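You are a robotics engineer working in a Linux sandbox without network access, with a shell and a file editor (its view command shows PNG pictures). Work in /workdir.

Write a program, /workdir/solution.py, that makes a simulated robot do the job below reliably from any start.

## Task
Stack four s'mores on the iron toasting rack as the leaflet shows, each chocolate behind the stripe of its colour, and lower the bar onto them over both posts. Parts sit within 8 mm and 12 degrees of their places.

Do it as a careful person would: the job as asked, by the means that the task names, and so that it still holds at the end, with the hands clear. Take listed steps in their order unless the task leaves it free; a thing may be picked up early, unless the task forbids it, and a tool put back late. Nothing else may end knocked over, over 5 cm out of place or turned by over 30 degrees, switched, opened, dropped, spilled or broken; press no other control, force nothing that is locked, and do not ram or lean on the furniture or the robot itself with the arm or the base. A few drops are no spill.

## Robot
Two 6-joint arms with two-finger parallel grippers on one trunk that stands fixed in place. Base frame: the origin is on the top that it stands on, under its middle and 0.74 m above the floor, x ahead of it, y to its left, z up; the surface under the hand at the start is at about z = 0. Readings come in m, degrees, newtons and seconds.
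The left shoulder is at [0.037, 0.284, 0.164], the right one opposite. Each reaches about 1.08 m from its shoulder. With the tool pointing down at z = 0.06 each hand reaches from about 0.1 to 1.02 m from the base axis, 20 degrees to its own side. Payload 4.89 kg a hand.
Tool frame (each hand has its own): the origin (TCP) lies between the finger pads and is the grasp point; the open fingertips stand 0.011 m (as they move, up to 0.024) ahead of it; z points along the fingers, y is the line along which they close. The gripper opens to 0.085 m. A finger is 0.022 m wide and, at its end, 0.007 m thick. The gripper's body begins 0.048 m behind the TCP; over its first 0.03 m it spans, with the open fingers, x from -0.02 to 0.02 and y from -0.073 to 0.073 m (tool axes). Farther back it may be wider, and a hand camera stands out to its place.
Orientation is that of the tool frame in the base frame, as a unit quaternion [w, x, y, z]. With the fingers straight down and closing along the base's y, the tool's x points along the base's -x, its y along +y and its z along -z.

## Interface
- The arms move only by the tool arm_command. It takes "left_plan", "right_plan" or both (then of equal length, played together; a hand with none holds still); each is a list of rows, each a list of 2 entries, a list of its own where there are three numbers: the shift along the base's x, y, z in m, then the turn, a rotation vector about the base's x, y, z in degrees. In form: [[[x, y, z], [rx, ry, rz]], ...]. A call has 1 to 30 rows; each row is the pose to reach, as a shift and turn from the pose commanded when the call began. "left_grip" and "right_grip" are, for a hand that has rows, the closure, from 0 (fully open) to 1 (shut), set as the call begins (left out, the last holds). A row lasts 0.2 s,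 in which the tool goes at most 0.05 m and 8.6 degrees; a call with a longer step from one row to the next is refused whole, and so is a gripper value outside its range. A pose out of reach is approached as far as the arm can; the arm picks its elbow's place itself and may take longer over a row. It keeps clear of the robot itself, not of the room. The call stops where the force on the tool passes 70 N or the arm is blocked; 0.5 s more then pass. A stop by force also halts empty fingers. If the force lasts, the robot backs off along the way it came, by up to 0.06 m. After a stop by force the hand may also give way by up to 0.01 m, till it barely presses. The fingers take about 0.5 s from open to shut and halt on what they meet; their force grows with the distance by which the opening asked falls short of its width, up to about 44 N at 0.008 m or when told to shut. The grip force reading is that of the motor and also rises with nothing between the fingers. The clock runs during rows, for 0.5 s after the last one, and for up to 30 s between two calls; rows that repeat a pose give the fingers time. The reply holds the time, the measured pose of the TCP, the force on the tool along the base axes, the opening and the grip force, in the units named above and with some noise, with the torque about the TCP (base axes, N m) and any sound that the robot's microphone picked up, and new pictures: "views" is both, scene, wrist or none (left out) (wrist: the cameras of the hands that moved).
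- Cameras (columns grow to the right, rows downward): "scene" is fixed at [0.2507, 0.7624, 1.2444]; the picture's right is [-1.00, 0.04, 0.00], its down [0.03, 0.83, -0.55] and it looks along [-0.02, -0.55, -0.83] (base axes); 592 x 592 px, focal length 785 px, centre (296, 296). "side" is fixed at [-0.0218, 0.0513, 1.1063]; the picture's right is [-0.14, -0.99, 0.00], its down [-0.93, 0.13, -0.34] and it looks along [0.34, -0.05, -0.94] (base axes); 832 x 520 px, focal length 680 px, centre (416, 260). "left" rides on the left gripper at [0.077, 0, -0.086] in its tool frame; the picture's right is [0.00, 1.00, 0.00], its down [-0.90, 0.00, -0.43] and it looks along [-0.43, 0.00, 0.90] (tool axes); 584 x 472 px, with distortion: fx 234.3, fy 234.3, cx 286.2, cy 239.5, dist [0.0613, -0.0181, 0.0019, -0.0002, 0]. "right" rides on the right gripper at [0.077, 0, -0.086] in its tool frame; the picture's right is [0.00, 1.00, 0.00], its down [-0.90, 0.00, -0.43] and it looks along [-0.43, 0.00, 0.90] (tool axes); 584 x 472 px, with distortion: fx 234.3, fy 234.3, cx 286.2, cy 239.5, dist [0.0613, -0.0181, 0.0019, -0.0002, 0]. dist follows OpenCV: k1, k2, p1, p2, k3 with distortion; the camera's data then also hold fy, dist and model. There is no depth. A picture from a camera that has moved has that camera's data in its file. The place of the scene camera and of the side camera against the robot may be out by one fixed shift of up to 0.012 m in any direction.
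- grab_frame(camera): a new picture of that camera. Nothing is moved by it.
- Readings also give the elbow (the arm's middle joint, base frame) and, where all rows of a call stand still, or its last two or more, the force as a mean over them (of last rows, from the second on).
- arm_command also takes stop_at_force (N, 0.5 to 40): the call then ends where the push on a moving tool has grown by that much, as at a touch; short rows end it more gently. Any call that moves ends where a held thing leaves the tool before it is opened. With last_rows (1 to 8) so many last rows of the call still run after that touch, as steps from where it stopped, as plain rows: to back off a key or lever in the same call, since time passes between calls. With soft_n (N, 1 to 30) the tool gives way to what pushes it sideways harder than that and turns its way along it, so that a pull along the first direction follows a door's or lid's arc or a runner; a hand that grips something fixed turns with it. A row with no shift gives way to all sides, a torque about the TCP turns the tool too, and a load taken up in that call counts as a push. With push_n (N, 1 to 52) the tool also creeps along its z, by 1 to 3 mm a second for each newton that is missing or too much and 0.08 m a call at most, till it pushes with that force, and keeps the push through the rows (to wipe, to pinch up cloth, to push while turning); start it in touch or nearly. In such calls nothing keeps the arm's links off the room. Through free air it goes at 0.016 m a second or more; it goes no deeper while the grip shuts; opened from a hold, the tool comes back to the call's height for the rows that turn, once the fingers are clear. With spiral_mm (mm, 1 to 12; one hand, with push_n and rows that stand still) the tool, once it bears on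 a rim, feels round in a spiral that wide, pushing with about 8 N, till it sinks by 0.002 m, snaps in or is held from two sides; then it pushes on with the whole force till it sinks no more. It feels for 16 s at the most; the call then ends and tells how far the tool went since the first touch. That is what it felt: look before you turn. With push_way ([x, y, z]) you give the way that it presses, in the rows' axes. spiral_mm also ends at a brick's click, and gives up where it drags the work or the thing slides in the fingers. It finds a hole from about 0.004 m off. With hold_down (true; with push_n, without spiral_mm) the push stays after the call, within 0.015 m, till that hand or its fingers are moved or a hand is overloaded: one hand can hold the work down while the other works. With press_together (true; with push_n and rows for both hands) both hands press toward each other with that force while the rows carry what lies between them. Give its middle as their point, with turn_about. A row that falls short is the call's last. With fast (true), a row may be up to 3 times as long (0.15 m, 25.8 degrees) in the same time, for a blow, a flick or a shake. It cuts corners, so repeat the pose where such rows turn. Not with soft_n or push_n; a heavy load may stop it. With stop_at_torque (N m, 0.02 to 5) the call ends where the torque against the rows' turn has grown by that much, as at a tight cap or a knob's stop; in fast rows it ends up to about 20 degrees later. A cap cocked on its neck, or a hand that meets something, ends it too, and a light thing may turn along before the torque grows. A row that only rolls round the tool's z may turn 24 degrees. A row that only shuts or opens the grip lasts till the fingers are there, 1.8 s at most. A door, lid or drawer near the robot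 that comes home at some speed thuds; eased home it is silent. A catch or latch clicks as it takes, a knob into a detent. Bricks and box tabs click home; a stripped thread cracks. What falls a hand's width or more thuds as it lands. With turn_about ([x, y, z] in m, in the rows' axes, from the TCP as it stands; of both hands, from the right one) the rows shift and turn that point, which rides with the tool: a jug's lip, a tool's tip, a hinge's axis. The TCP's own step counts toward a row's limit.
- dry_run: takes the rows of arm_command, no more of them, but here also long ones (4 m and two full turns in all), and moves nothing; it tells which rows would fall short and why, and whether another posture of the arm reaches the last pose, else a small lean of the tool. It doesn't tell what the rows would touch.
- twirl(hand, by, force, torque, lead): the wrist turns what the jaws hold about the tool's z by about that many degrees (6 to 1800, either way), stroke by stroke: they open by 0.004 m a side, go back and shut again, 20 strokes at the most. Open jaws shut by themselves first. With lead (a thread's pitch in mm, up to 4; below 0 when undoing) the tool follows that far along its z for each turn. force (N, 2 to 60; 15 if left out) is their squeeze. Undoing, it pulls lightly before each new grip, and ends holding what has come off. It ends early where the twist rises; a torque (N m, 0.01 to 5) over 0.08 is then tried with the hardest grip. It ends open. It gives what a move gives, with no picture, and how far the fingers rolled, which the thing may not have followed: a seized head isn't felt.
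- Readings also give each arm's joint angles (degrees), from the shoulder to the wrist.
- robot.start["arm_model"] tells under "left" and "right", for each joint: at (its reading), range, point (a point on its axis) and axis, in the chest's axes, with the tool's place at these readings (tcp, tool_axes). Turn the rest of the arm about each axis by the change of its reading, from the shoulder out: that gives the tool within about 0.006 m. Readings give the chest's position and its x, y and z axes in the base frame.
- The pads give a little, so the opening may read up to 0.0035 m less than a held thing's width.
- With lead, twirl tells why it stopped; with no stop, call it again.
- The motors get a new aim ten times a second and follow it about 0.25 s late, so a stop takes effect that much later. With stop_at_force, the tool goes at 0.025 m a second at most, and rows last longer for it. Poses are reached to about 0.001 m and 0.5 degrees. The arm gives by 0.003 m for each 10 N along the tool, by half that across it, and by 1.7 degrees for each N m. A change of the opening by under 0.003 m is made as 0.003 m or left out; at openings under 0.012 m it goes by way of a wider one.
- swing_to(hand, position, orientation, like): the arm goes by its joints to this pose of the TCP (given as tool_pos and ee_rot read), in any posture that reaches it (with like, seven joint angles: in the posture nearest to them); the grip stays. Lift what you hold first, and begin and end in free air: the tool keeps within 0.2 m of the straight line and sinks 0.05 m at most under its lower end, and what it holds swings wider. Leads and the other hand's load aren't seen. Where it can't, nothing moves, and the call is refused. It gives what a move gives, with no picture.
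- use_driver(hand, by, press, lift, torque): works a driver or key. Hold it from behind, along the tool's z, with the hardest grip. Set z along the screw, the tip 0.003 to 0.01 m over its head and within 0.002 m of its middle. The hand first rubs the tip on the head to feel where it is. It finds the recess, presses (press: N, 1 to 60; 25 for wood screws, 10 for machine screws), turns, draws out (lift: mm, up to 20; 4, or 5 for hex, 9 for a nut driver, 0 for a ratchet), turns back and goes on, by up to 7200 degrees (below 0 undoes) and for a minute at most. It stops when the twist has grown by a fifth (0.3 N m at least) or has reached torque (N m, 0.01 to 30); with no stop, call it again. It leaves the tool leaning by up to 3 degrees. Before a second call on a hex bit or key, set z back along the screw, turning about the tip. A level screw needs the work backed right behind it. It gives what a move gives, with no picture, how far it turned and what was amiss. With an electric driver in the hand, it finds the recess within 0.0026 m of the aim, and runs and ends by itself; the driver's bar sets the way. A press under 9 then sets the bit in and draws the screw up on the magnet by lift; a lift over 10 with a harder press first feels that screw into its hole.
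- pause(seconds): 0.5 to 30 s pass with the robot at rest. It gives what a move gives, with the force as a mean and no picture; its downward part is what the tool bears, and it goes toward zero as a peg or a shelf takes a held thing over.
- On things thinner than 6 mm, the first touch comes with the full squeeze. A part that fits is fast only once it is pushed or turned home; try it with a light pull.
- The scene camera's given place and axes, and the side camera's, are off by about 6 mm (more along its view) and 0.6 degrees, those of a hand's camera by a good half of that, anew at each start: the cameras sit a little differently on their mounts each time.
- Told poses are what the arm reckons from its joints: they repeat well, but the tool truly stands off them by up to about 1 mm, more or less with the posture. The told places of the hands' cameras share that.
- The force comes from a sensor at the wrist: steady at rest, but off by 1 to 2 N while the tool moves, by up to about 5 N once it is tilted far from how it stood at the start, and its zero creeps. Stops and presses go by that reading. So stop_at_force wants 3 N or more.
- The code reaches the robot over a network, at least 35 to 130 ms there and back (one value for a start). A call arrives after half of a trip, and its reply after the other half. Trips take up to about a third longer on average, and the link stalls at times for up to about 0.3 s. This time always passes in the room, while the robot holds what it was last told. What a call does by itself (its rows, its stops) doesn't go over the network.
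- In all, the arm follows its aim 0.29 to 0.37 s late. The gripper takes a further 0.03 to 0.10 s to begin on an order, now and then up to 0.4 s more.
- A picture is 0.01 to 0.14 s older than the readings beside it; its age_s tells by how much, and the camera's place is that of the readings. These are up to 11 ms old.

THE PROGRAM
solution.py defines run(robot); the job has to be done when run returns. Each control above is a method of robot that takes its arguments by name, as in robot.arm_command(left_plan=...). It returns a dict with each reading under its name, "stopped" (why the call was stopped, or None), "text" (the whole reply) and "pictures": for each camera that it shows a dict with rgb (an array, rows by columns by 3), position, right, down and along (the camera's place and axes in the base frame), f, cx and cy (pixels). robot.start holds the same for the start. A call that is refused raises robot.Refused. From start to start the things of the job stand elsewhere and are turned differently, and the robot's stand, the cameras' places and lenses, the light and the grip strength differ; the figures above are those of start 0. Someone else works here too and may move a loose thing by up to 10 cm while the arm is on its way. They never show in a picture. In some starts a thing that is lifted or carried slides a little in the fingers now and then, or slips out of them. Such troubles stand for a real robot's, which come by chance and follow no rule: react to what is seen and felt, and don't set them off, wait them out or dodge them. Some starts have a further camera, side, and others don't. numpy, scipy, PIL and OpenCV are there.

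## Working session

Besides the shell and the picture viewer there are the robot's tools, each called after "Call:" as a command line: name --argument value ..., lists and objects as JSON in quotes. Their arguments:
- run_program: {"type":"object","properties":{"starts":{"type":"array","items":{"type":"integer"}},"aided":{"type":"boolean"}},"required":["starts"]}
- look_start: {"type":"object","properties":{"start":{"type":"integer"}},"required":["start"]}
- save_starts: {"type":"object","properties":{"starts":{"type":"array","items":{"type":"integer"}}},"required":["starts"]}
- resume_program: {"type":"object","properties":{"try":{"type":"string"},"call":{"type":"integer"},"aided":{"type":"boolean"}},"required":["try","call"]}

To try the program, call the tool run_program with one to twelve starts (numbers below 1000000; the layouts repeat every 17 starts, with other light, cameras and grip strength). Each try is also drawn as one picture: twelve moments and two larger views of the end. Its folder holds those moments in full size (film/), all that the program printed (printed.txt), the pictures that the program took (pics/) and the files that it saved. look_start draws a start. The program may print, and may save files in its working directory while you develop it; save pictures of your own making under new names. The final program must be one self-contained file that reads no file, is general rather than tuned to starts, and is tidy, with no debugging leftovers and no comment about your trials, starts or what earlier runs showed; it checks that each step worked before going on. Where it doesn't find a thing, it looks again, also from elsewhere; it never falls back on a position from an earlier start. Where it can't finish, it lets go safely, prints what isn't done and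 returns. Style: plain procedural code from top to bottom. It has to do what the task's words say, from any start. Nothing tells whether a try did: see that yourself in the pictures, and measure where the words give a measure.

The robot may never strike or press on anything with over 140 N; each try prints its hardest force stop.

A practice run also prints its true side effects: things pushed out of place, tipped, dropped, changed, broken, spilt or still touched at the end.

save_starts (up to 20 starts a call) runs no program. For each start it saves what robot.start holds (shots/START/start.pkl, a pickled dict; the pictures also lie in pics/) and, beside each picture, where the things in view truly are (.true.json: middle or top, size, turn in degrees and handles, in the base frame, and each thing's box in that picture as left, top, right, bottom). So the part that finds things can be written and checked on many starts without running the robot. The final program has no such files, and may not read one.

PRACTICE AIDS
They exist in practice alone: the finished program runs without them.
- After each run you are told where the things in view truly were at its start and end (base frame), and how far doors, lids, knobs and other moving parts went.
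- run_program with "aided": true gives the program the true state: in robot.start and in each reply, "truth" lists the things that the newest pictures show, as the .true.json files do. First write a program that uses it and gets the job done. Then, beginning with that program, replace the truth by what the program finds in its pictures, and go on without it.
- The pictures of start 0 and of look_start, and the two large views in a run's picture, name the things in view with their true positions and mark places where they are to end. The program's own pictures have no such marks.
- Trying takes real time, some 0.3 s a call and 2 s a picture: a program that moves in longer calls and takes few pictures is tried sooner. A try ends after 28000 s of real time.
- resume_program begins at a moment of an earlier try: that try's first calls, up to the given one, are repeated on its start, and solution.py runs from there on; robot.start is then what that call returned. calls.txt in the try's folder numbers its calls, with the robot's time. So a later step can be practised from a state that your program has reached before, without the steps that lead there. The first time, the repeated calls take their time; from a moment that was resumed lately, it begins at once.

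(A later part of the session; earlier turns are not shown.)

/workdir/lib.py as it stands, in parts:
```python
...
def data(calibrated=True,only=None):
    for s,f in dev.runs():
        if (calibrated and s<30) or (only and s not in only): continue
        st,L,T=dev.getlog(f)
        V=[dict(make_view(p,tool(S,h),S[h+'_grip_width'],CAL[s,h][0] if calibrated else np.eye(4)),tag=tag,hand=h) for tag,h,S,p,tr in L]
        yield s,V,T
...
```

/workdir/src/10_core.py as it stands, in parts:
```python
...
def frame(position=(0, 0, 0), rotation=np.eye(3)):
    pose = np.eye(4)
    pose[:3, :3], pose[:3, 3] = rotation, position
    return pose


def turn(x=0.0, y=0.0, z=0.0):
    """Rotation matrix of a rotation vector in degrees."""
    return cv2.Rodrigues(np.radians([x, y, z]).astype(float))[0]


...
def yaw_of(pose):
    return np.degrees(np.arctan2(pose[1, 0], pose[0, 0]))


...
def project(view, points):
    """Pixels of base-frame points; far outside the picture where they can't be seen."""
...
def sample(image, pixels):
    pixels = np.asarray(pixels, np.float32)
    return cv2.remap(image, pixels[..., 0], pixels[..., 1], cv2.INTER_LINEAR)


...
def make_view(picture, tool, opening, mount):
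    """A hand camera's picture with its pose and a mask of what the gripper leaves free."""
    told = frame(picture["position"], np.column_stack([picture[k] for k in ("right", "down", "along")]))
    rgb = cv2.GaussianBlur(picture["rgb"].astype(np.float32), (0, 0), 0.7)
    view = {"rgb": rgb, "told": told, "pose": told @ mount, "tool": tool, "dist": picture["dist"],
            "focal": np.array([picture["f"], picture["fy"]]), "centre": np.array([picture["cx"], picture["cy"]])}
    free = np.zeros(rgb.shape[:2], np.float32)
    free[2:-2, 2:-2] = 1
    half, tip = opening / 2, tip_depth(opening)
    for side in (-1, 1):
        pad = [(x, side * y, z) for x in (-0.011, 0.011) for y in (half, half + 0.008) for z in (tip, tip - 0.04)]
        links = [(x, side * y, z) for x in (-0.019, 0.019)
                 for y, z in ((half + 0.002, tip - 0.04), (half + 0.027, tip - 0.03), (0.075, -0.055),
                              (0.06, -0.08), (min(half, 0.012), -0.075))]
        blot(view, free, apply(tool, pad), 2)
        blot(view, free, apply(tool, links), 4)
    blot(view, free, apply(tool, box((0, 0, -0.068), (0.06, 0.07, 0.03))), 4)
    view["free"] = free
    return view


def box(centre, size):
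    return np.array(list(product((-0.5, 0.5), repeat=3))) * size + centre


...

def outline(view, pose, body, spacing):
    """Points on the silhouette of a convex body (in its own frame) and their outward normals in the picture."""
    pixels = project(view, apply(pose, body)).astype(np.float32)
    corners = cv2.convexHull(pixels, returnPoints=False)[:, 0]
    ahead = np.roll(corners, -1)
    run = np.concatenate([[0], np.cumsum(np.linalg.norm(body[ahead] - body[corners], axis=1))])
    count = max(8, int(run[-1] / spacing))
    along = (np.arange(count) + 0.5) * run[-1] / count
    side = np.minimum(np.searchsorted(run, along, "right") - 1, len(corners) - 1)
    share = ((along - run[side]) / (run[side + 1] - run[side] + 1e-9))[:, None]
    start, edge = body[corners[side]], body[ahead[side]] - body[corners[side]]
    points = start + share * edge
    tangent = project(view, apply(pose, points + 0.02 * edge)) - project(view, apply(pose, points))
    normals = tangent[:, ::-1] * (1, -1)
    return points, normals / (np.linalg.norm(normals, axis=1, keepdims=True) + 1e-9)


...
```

View /workdir/v/a.png

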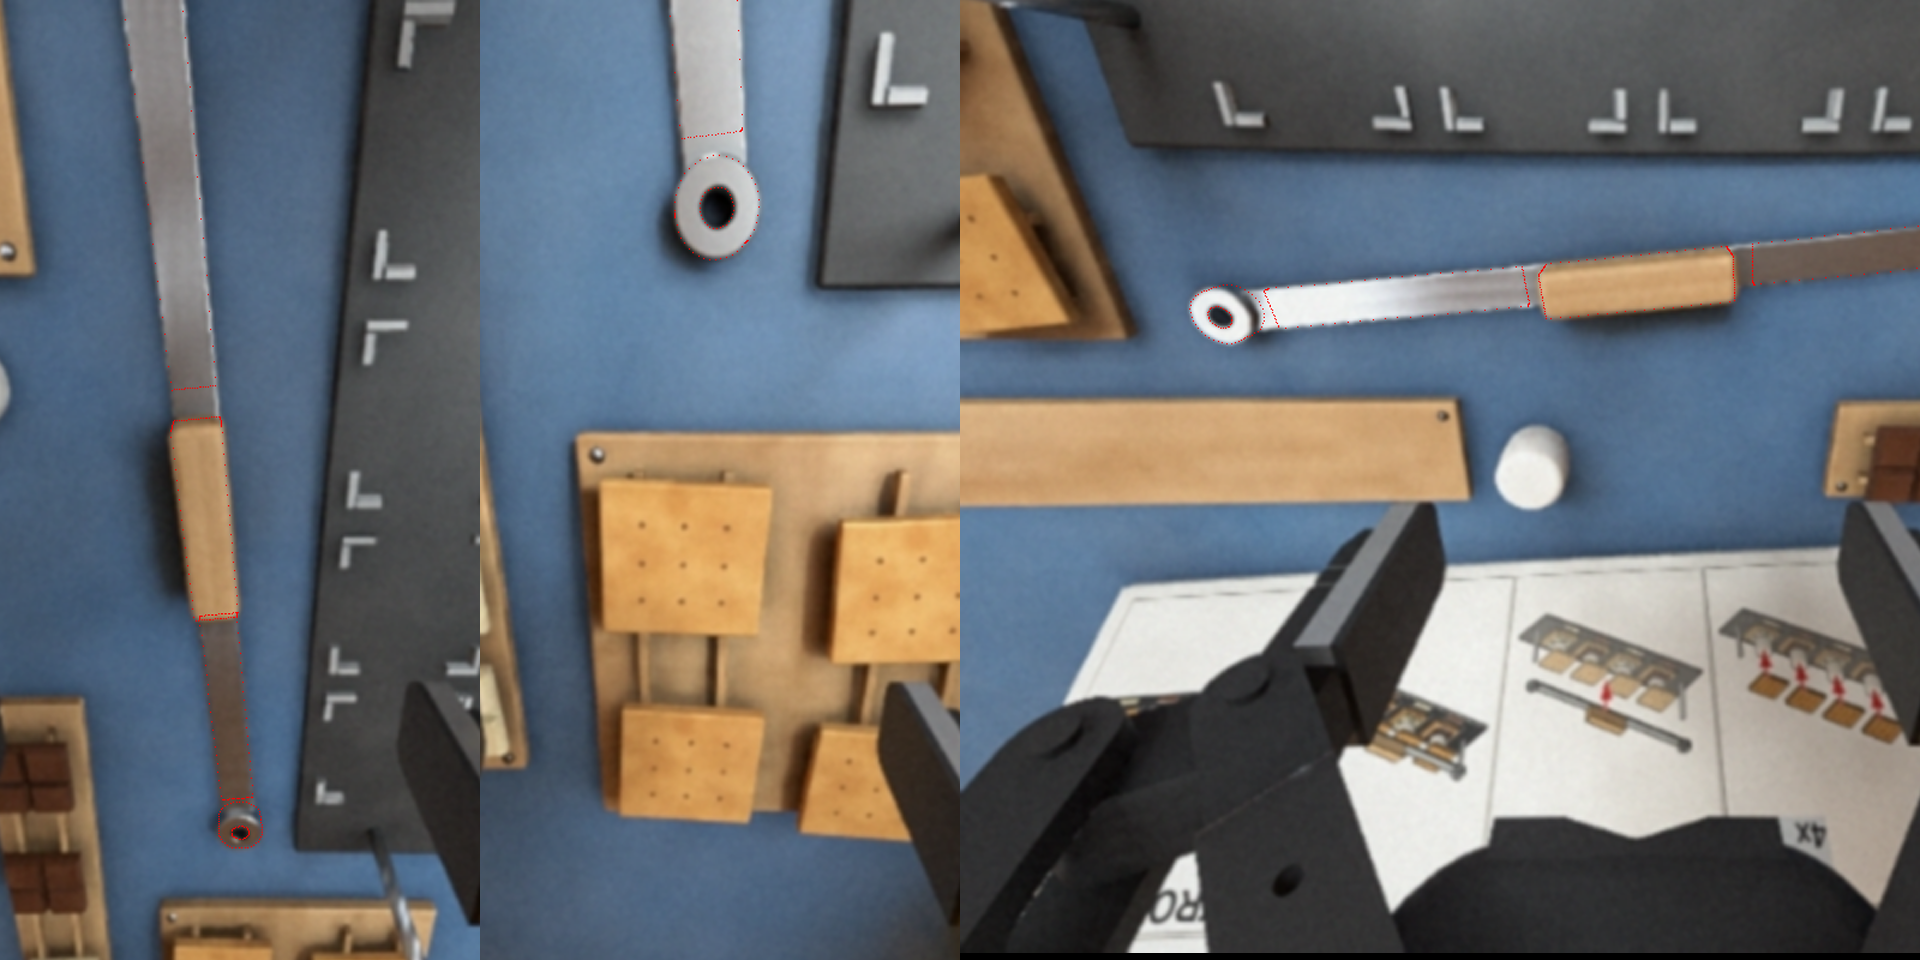

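```bash
cd /workdir; python3 - <<'E'
s=open('src/10_core.py').read()
s=s.replace("""for x in (-0.019, 0.019)
                 for y, z in ((half + 0.002, tip - 0.04), (half + 0.027, tip - 0.03), (0.075, -0.055),
                              (0.06, -0.08), (min(half, 0.012), -0.075))]""","""for x in (-0.016, 0.016)
                 for y, z in ((half + 0.002, tip - 0.04), (half + 0.024, tip - 0.037), (0.07, -0.066),
                              (0.06, -0.08), (min(half, 0.012), -0.075))]""")
s=s.replace("box((0, 0, -0.068), (0.06, 0.07, 0.03))), 4)","box((0, 0, -0.068), (0.04, 0.07, 0.03))), 4)")
a=s.index("def box(centre"); b=s.index("def outline(")
s=s[:a]+s[b:]
open('src/10_core.py','w').write(s)
E
cat > src/05_shapes.py <<'E'
# ---------------------------------------------------------------- the things (sizes in m)

def box(centre, size):
    return np.array(list(product((-0.5, 0.5), repeat=3))) * size + centre


def disc(centre, radius, count=12):
    angles = np.arange(count) * 2 * np.pi / count
    return np.column_stack([np.cos(angles), np.sin(angles), 0 * angles]) * radius + centre


def barrel(x, profile, count=24):
    return np.vstack([disc((x, 0, z), radius, count) for radius, z in profile])


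PLATE_TOP, BOARD_TOP, RAIL_TOP, POST_TOP = 0.006, 0.008, 0.015, 0.075
BAYS = (-0.12, -0.04, 0.04, 0.12)
POSTS = (-0.178, 0.178)
STRIPE_Y = -0.043
WIDTH = {"cracker": 0.056, "chocolate": 0.04, "marshmallow": 0.032, "bar": 0.018}
HEIGHT = {"cracker": 0.0065, "chocolate": 0.007, "marshmallow": 0.03}
LAYERS = ("cracker", "chocolate", "marshmallow", "cracker")
HANDLE_TOP, EYE_TOP = 0.024, 0.01
DOTS = list(product((-0.014, 0, 0.014), repeat=2))

# A shape is a list of convex bodies: corners, contrast of the inside, spacing of the points on the outline.
# The rack and the bar have their origin on their underside, the food in its middle.
LIGHT, DARK, ANY = (1 / 3,) * 3, (-1 / 3,) * 3, (0, 0, 0)
SHAPES = {
    "rack": [(box((0, -0.005, PLATE_TOP / 2), (0.39, 0.094, PLATE_TOP)), ANY, 0.008)]
    + [(box((x, STRIPE_Y, PLATE_TOP), (0.04, 0.01, 0)), LIGHT, 0.0025) for x in BAYS],
    "cracker": [(box((0, 0, 0), (0.0556, 0.0556, 0.006)), ANY, 0.004)]
    + [(disc((x, y, 0.00325), 0.0012, 8), DARK, 0.001) for x, y in DOTS],
    "chocolate": [(np.vstack([box((0, 0, -0.0015), (0.04, 0.04, 0.004)), box((0, 0, 0.0035), (0.037, 0.037, 0))]),
                   ANY, 0.002)]
    + [(box((0, 0, 0.003), size), DARK, 0.003) for size in ((0.036, 0.003, 0), (0.003, 0.036, 0))],
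    "marshmallow": [(barrel(0, [(0.0132, -0.0154), (0.0156, -0.0112), (0.0161, 0), (0.0156, 0.0112),
                                (0.0132, 0.0154)]), ANY, 0.002)],
    "bar": [(box((0, 0, 0.014), (0.077, 0.018, 0.02)), ANY, 0.003)]
    + [(box((x, 0, 0.002), (0.13, 0.0166, 0.004)), ANY, 0.003) for x in (-0.105, 0.105)]
    + [(barrel(x, [(0.0116, 0), (0.0116, EYE_TOP)]), ANY, 0.003) for x in POSTS]
    + [(disc((x, 0, EYE_TOP), 0.0048), ANY, 0.002) for x in POSTS],
}


E
cat > src/20_search.py <<'E'


# ---------------------------------------------------------------- finding things

def from_above(view, z, step, span=0.42):
    """The picture laid out on the level z around the camera: colours, where they hold, and the grid."""
    ticks = np.arange(-span, span, step)
    grid = np.stack(np.meshgrid(ticks + view["pose"][0, 3], ticks + view["pose"][1, 3], [z], indexing="ij"), -1)[:, :, 0]
    pixels = project(view, grid)
    return sample(view["rgb"], pixels), sample(view["free"], pixels) > 0.99, grid


def edge_field(colours, valid):
    """Edges as a doubled angle, of length near one wherever the contrast is clear."""
    level = cv2.blur(colours, (5, 5)) + 10
    gx, gy = (cv2.Sobel(colours, -1, *order) / (8 * level) for order in ((0, 1), (1, 0)))
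    energy = (gx * gx + gy * gy).mean(2)
    field = np.dstack([(gx * gx - gy * gy).mean(2), (2 * gx * gy).mean(2)]) / (energy + 0.03 ** 2)[..., None]
    return field * cv2.erode(valid.astype(np.uint8), np.ones((5, 5)))[..., None]


def mark_field(colours, valid, size, sign, contrast):
    """Marks narrower than size cells that are darker (sign -1) or lighter (1) than what surrounds them."""
    grey = sign * np.log(colours.mean(2) + 10)
    marks = cv2.morphologyEx(grey, cv2.MORPH_TOPHAT, np.ones((size, size), np.uint8))
    return np.minimum(marks / contrast, 1) * cv2.erode(valid.astype(np.uint8), np.ones((size + 2, size + 2)))


def rectangle(length, width, middle=(0, 0), count=120):
    """Points on a rectangle's sides with the angle of each side's normal."""
    corners = np.array([(1, -1), (1, 1), (-1, 1), (-1, -1), (1, -1)]) * (length / 2, width / 2) + middle
    return np.array([(*point, side * np.pi / 2) for side in range(4) for point in np.linspace(
        corners[side], corners[side + 1], max(2, round(count * (width, length)[side % 2] / (2 * length + 2 * width))))])


def best_places(score, grid, apart, least, count):
    """Cells of the highest separate peaks of a score."""
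    size = 2 * round(apart / (grid[1, 0, 0] - grid[0, 0, 0])) + 1
    rows, columns = np.nonzero((score >= cv2.dilate(score, np.ones((size, size)))) & (score > least))
    order = np.argsort(-score[rows, columns])[:count]
    return list(zip(rows[order], columns[order]))


def vote(field, grid, sides, marks, yaws):
    """Best score and yaw in each cell for a flat pattern of sides and weighted marks."""
    step = grid[1, 0, 0] - grid[0, 0, 0]
    half = int(np.linalg.norm(sides[:, :2], axis=1).max() / step) + 4
    padded = cv2.copyMakeBorder(field.astype(np.float32), half, half, half, half, cv2.BORDER_CONSTANT)
    best, best_yaw = np.full(field.shape[:2], -9, np.float32), np.zeros(field.shape[:2])
    for yaw in yaws:
        kernel = np.zeros((2 * half + 1, 2 * half + 1, 3), np.float32)
        doubled = 2 * (sides[:, 2] + np.radians(yaw))
        for channel, points, weights in ((0, sides, np.cos(doubled) / len(sides)),
                                         (1, sides, np.sin(doubled) / len(sides)), (2, marks, marks[:, 2])):
            cells = np.round(points[:, :2] @ turn(z=yaw)[:2, :2].T / step).astype(int) + half
            np.add.at(kernel, (cells[:, 0], cells[:, 1], channel), weights)
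        score = cv2.matchTemplate(padded, cv2.GaussianBlur(kernel, (0, 0), 0.6), cv2.TM_CCORR)
        best_yaw[score > best] = yaw
        best = np.maximum(best, score)
    return best, best_yaw


def weighted(plus, minus):
    return np.array([(*p, 1 / len(plus)) for p in plus] + [(*p, -1 / len(minus)) for p in minus])


def round_score(view, field, grid):
    """How well the silhouette of a standing marshmallow fits each cell."""
    step = grid[1, 0, 0] - grid[0, 0, 0]
    slant = (grid[..., :2] - view["pose"][:2, 3]) / (view["pose"][2, 3] - grid[0, 0, 2])
    cells = np.dstack(np.indices(grid.shape[:2]))
    field = cv2.GaussianBlur(field, (0, 0), 0.8)
    votes = []
    for normal in disc((0, 0, 0), 1, 24)[:, :2]:
        sweep = np.clip(4 * (slant @ normal), -1, 1)[..., None] * slant
        found = sample(field, (cells + (0.016 * normal + 0.012 * sweep) / step)[..., ::-1])
        votes.append(found @ np.float32([normal[0] ** 2 - normal[1] ** 2, 2 * normal[0] * normal[1]]))
    return np.mean(votes, 0)


def guesses(view, kind):
    """Rough poses, best first, at which one picture may show a thing of this kind."""
    level, middle, step = {"rack": (PLATE_TOP, 0, 0.003), "bar": (0.004, 0, 0.003), "cracker": (0.0215, 0.0183, 0.00125),
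                           "chocolate": (0.021, 0.0185, 0.00125), "marshmallow": (0.015, 0.015, 0.002)}[kind]
    colours, valid, grid = from_above(view, level, step, min(0.45, 1.4 * view["pose"][2, 3]))
    field = edge_field(colours, valid)
    if kind == "marshmallow":
        score, yaw = round_score(view, field, grid), np.zeros(valid.shape)
    else:
        if kind == "cracker":
            sides, yaws, look = rectangle(0.055, 0.055), np.arange(0, 90, 5), (5, -1, 0.08)
            marks = weighted(DOTS, list(product((-0.021, -0.007, 0.007, 0.021), repeat=2)))
        elif kind == "chocolate":
            sides, yaws, look = rectangle(0.039, 0.039), np.arange(0, 90, 6), (7, -1, 0.2)
            groove = np.linspace(-0.016, 0.016, 12)
            marks = weighted([(t, 0) for t in groove] + [(0, t) for t in groove],
                             list(product((-0.013, -0.007, 0.007, 0.013), repeat=2)))
        elif kind == "rack":
            sides, yaws, look = rectangle(0.39, 0.094, (0, -0.005), 300), np.arange(0, 360, 2), (7, 1, 0.3)
            corners = [(x + a, b) for x in BAYS for a, b in product((-0.03, 0.03), repeat=2)]
            marks = weighted(corners + [(x + t, STRIPE_Y) for x in BAYS for t in np.linspace(-0.016, 0.016, 5)],
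                             [(x + t, -STRIPE_Y - 0.008) for x in BAYS for t in np.linspace(-0.012, 0.012, 5)]
                             + [(x, 0) for x in BAYS])
        else:
            eyes = [(x + 0.0115 * np.cos(a), 0.0115 * np.sin(a), a) for x in POSTS for a in np.arange(0, 6.28, 0.16)]
            sides, yaws, look = np.vstack([rectangle(0.33, 0.0166, count=200), eyes]), np.arange(0, 180, 1.5), (5, -1, 0.5)
            marks = weighted([(x, 0) for x in POSTS], [(x, 0) for x in BAYS]) * (1, 1, 0.3)
        score, yaw = vote(np.dstack([field, mark_field(colours, valid, *look)]), grid, sides, marks, yaws)
    return [(score[cell], frame((*grid[cell][:2], middle), turn(z=yaw[cell])))
            for cell in best_places(score, grid, 0.02, 0.2, 2 if kind in ("rack", "bar") else 12)]
E
cat > t.py <<'E'
from lib import *
import sys
NAME={'rack':'iron','cracker':'graham','chocolate':'choc','marshmallow':'marsh'}
for kind in ('rack','cracker','chocolate','marshmallow','bar'):
    good=[];bad=[];tt=[];miss=0
    for s,V,T in data(False,only=[19,37,44,47,35]):
        TT=[t for t in T if NAME.get(kind,'zzz') in t['name']]; seen=np.zeros(len(TT)); line=[]
        for v in V[:8]:
            t0=time.time(); G=guesses(v,kind); tt.append(time.time()-t0)
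            for sc,P in G:
                d=[np.linalg.norm(P[:2,3]-t['centre'][:2]) for t in TT]
                if d and min(d)<0.016: good.append(sc); k=np.argmin(d); seen[k]=max(seen[k],sc)
                else: bad.append(sc); line.append((round(float(sc),2),*(P[:2,3]*1000).astype(int).tolist(),int(yaw_of(P))))
        print(kind,s,seen,sorted(line)[::-1][:4])
    print('   time',np.mean(tt))
E
python3 t.py
```

```text
Still running in the background as job /tmp/bash_jobs.1000/0fe7a9d5a045 (pid 1715).
```

```bash
cat /tmp/bash_jobs.1000/0fe7a9d5a045/stdout | tail -50; cat /tmp/bash_jobs.1000/0fe7a9d5a045/rc; ps aux | grep python | head; cd /workdir; ls; ls src; wc -l src/*
```

```text
agent     1746 25.0  0.0   4320  2616 ?        S    14:01   0:00 grep python
base.txt
cal.pkl
dev.py
kin.py
lib.py
mont.py
pics
runs
shots
solution.py
src
start0
t.py
v
00_head.py
05_shapes.py
10_core.py
20_search.py
    7 src/00_head.py
   45 src/05_shapes.py
  184 src/10_core.py
  110 src/20_search.py
  346 totalcat: /tmp/bash_jobs.1000/0fe7a9d5a045/rc: No such file or directory
```

```bash
cd /workdir; cat src/00_head.py src/05_shapes.py src/10_core.py
```

```text
from itertools import product

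import cv2
import numpy as np
from scipy.spatial import cKDTree
from scipy.spatial.transform import Rotation

# ---------------------------------------------------------------- the things (sizes in m)

def box(centre, size):
    return np.array(list(product((-0.5, 0.5), repeat=3))) * size + centre


def disc(centre, radius, count=12):
    angles = np.arange(count) * 2 * np.pi / count
    return np.column_stack([np.cos(angles), np.sin(angles), 0 * angles]) * radius + centre


def barrel(x, profile, count=24):
    return np.vstack([disc((x, 0, z), radius, count) for radius, z in profile])


PLATE_TOP, BOARD_TOP, RAIL_TOP, POST_TOP = 0.006, 0.008, 0.015, 0.075
BAYS = (-0.12, -0.04, 0.04, 0.12)
POSTS = (-0.178, 0.178)
STRIPE_Y = -0.043
WIDTH = {"cracker": 0.056, "chocolate": 0.04, "marshmallow": 0.032, "bar": 0.018}
HEIGHT = {"cracker": 0.0065, "chocolate": 0.007, "marshmallow": 0.03}
LAYERS = ("cracker", "chocolate", "marshmallow", "cracker")
HANDLE_TOP, EYE_TOP = 0.024, 0.01
DOTS = list(product((-0.014, 0, 0.014), repeat=2))

# A shape is a list of convex bodies: corners, contrast of the inside, spacing of the points on the outline.
# The rack and the bar have their origin on their underside, the food in its middle.
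LIGHT, DARK, ANY = (1 / 3,) * 3, (-1 / 3,) * 3, (0, 0, 0)
SHAPES = {
    "rack": [(box((0, -0.005, PLATE_TOP / 2), (0.39, 0.094, PLATE_TOP)), ANY, 0.008)]
    + [(box((x, STRIPE_Y, PLATE_TOP), (0.04, 0.01, 0)), LIGHT, 0.0025) for x in BAYS],
    "cracker": [(box((0, 0, 0), (0.0556, 0.0556, 0.006)), ANY, 0.004)]
    + [(disc((x, y, 0.00325), 0.0012, 8), DARK, 0.001) for x, y in DOTS],
    "chocolate": [(np.vstack([box((0, 0, -0.0015), (0.04, 0.04, 0.004)), box((0, 0, 0.0035), (0.037, 0.037, 0))]),
                   ANY, 0.002)]
    + [(box((0, 0, 0.003), size), DARK, 0.003) for size in ((0.036, 0.003, 0), (0.003, 0.036, 0))],
    "marshmallow": [(barrel(0, [(0.0132, -0.0154), (0.0156, -0.0112), (0.0161, 0), (0.0156, 0.0112),
                                (0.0132, 0.0154)]), ANY, 0.002)],
    "bar": [(box((0, 0, 0.014), (0.077, 0.018, 0.02)), ANY, 0.003)]
    + [(box((x, 0, 0.002), (0.13, 0.0166, 0.004)), ANY, 0.003) for x in (-0.105, 0.105)]
    + [(barrel(x, [(0.0116, 0), (0.0116, EYE_TOP)]), ANY, 0.003) for x in POSTS]
    + [(disc((x, 0, EYE_TOP), 0.0048), ANY, 0.002) for x in POSTS],
}


# ---------------------------------------------------------------- poses

def frame(position=(0, 0, 0), rotation=np.eye(3)):
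    pose = np.eye(4)
    pose[:3, :3], pose[:3, 3] = rotation, position
    return pose


def turn(x=0.0, y=0.0, z=0.0):
    """Rotation matrix of a rotation vector in degrees."""
    return cv2.Rodrigues(np.radians([x, y, z]).astype(float))[0]


def turn_of(rotation):
    return Rotation.from_matrix(rotation).as_rotvec(degrees=True)


def yaw_of(pose):
    return np.degrees(np.arctan2(pose[1, 0], pose[0, 0]))


def tilt_of(pose):
    """Angle between a thing's own axis and the vertical, 0 to 90 degrees."""
    return np.degrees(np.arccos(min(1.0, abs(pose[2, 2]))))


def wrap(angle, period=360.0):
    return (angle + period / 2) % period - period / 2


def apply(pose, points):
    return np.asarray(points) @ pose[:3, :3].T + pose[:3, 3]


def shifted(pose, shift):
    return frame(pose[:3, 3] + shift, pose[:3, :3])


def gap(a, b):
    """Level distance between two poses."""
    return np.linalg.norm(a[:2, 3] - b[:2, 3])


def pointing_down(yaw, lean=0.0):
    """Tool axes, leaning about the line along which the fingers close."""
    return turn(z=yaw) @ turn(y=180 + lean)


def tip_depth(opening):
    """How far the fingertips stand ahead of the TCP."""
    return np.interp(opening, [0.017, 0.034, 0.047, 0.0595, 0.0724, 0.0853],
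                     [0.0242, 0.0231, 0.0215, 0.0191, 0.0155, 0.011])


# ---------------------------------------------------------------- pictures

def project(view, points):
    """Pixels of base-frame points; far outside the picture where they can't be seen."""
    local = (np.asarray(points) - view["pose"][:3, 3]) @ view["pose"][:3, :3]
    depth = np.maximum(local[..., 2], 1e-3)
    x, y = local[..., 0] / depth, local[..., 1] / depth
    k1, k2, p1, p2, k3 = view["dist"]
    r2 = np.minimum(x * x + y * y, 3.0)
    grow = 1 + r2 * (k1 + r2 * (k2 + r2 * k3))
    u = x * grow + 2 * p1 * x * y / (1 + (r2 >= 3) * (x * x + y * y)) + p2 * (r2 + 2 * np.minimum(x * x, 3))
    v = y * grow + 2 * p2 * x * y / (1 + (r2 >= 3) * (x * x + y * y)) + p1 * (r2 + 2 * np.minimum(y * y, 3))
    return np.clip(np.stack([u, v], -1) * view["focal"] + view["centre"], -5000, 5000)


def sample(image, pixels):
    pixels = np.asarray(pixels, np.float32)
    return cv2.remap(image, pixels[..., 0], pixels[..., 1], cv2.INTER_LINEAR)


def blot(view, mask, points, margin=3):
    """Clears the outline of a convex body from a mask."""
    hull = cv2.convexHull(np.round(project(view, points)).astype(np.int32))
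    cv2.fillConvexPoly(mask, hull, 0)
    if margin:
        cv2.polylines(mask, [hull], True, 0, 2 * margin)


def make_view(picture, tool, opening, mount):
    """A hand camera's picture with its pose and a mask of what the gripper leaves free."""
    told = frame(picture["position"], np.column_stack([picture[k] for k in ("right", "down", "along")]))
    rgb = cv2.GaussianBlur(picture["rgb"].astype(np.float32), (0, 0), 0.7)
    view = {"rgb": rgb, "told": told, "pose": told @ mount, "tool": tool, "dist": picture["dist"],
            "focal": np.array([picture["f"], picture["fy"]]), "centre": np.array([picture["cx"], picture["cy"]])}
    free = np.zeros(rgb.shape[:2], np.float32)
    free[2:-2, 2:-2] = 1
    half, tip = opening / 2, tip_depth(opening)
    for side in (-1, 1):
        pad = [(x, side * y, z) for x in (-0.011, 0.011) for y in (half, half + 0.008) for z in (tip, tip - 0.04)]
        links = [(x, side * y, z) for x in (-0.016, 0.016)
                 for y, z in ((half + 0.002, tip - 0.04), (half + 0.024, tip - 0.037), (0.07, -0.066),
                              (0.06, -0.08), (min(half, 0.012), -0.075))]
        blot(view, free, apply(tool, pad), 2)
        blot(view, free, apply(tool, links), 4)
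    blot(view, free, apply(tool, box((0, 0, -0.068), (0.04, 0.07, 0.03))), 4)
    view["free"] = free
    return view


def outline(view, pose, body, spacing):
    """Points on the silhouette of a convex body (in its own frame) and their outward normals in the picture."""
    pixels = project(view, apply(pose, body)).astype(np.float32)
    corners = cv2.convexHull(pixels, returnPoints=False)[:, 0]
    ahead = np.roll(corners, -1)
    run = np.concatenate([[0], np.cumsum(np.linalg.norm(body[ahead] - body[corners], axis=1))])
    count = max(8, int(run[-1] / spacing))
    along = (np.arange(count) + 0.5) * run[-1] / count
    side = np.minimum(np.searchsorted(run, along, "right") - 1, len(corners) - 1)
    share = ((along - run[side]) / (run[side + 1] - run[side] + 1e-9))[:, None]
    start, edge = body[corners[side]], body[ahead[side]] - body[corners[side]]
    points = start + share * edge
    tangent = project(view, apply(pose, points + 0.02 * edge)) - project(view, apply(pose, points))
    normals = tangent[:, ::-1] * (1, -1)
    return points, normals / (np.linalg.norm(normals, axis=1, keepdims=True) + 1e-9)


def find_edges(view, pose, shape, reach):
    """Looks up to reach pixels to either side of a shape's outlines for the edges in the picture."""
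    pieces = [outline(view, pose, body, spacing) for body, _, spacing in shape]
    points, normals = (np.vstack(part) for part in zip(*pieces))
    piece = np.repeat(np.arange(len(shape)), [len(p) for p, _ in pieces])
    inside = np.array([contrast for _, contrast, _ in shape], float)[piece]
    steps = np.arange(-reach - 1.5, reach + 1.6, 0.5)
    pixels = project(view, apply(pose, points))
    line = pixels[:, None] + steps[:, None] * normals[:, None]
    profile, free = sample(view["rgb"], line), sample(view["free"], line) > 0.99
    fall = (profile[:, :-4] - profile[:, 4:]) / (profile.mean(1, keepdims=True) + 10)
    strength = np.where(inside.any(1)[:, None], (fall * inside[:, None]).sum(2), np.sqrt((fall ** 2).mean(2)))
    middle = strength[:, 1:-1]
    peaks = (middle >= strength[:, :-2]) & (middle > strength[:, 2:]) & free[:, 3:-3] & (middle > 0)
    merit = peaks * np.sqrt(np.abs(middle)) * np.exp(-0.5 * (steps[3:-3] / reach) ** 2)
    rows, best = np.arange(len(points)), merit.argmax(1)
    before, peak, after = (strength[rows, best + k] for k in range(3))
    offset = steps[3:-3][best] + 0.25 * (before - after) / np.minimum(before - 2 * peak + after, -1e-6)
    seen = free[:, len(steps) // 2]
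    weight = seen * peaks[rows, best] * np.clip((peak - 0.02) / 0.08, 0, 1)
    return {"points": points, "normals": normals, "piece": piece, "seen": seen, "weight": weight,
            "offset": offset * (weight > 0), "pixels": pixels}


def match(edges, pieces=None):
    """Share of the visible outline that lies on an edge, and the share of the outline that is visible."""
    chosen = np.isin(edges["piece"], pieces) if pieces is not None else np.ones(len(edges["piece"]), bool)
    hit = edges["weight"] * np.exp(-0.5 * (edges["offset"] / 1.3) ** 2)
    return hit[chosen].sum() / max(edges["seen"][chosen].sum(), 1), edges["seen"][chosen].mean()


def fit(scenes, sigma, reaches):
    """Least-squares parameters that lay shapes on their edges; scenes(d) lists (view, pose, shape)."""
    sigma = np.asarray(sigma, float)
    d = np.zeros(len(sigma))
    for reach in reaches:
        found = [find_edges(view, pose, shape, reach) for view, pose, shape in scenes(d)]

        def across(trial):
            return np.concatenate([((project(view, apply(pose, e["points"])) - e["pixels"]) * e["normals"]).sum(1)
                                   for (view, pose, _), e in zip(scenes(trial), found)])

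        slope = np.column_stack([across(d + 0.01 * s) * 100 for s in np.diag(sigma)])
        offset, weight = (np.concatenate([e[k] for e in found]) for k in ("offset", "weight"))
        step = np.zeros(len(d))
        for scale in np.geomspace(reach, max(0.6, reach / 5), 5):
            trust = weight / (1 + ((offset - slope @ step) / scale) ** 2) ** 2
            step = np.linalg.solve(slope.T @ (slope * trust[:, None]) + np.eye(len(d)),
                                   slope.T @ (offset * trust) - d / sigma)
        d = d + step * sigma
    return d


def nudged(pose, d):
    """A pose shifted along the base axes and turned about its own middle."""
    return frame(pose[:3, 3] + d[:3], turn(*d[3:6]) @ pose[:3, :3])


def fit_pose(views, pose, shape, sigma, reaches=(6, 4, 2, 2)):
    """Refines a pose; sigma tells how far it may be off in x, y, z and in the turns about them."""
    moving = np.flatnonzero(sigma)
    spread = np.eye(6)[:, moving]
    d = fit(lambda d: [(view, nudged(pose, spread @ d), shape) for view in views], np.array(sigma)[moving], reaches)
    return nudged(pose, spread @ d)
```

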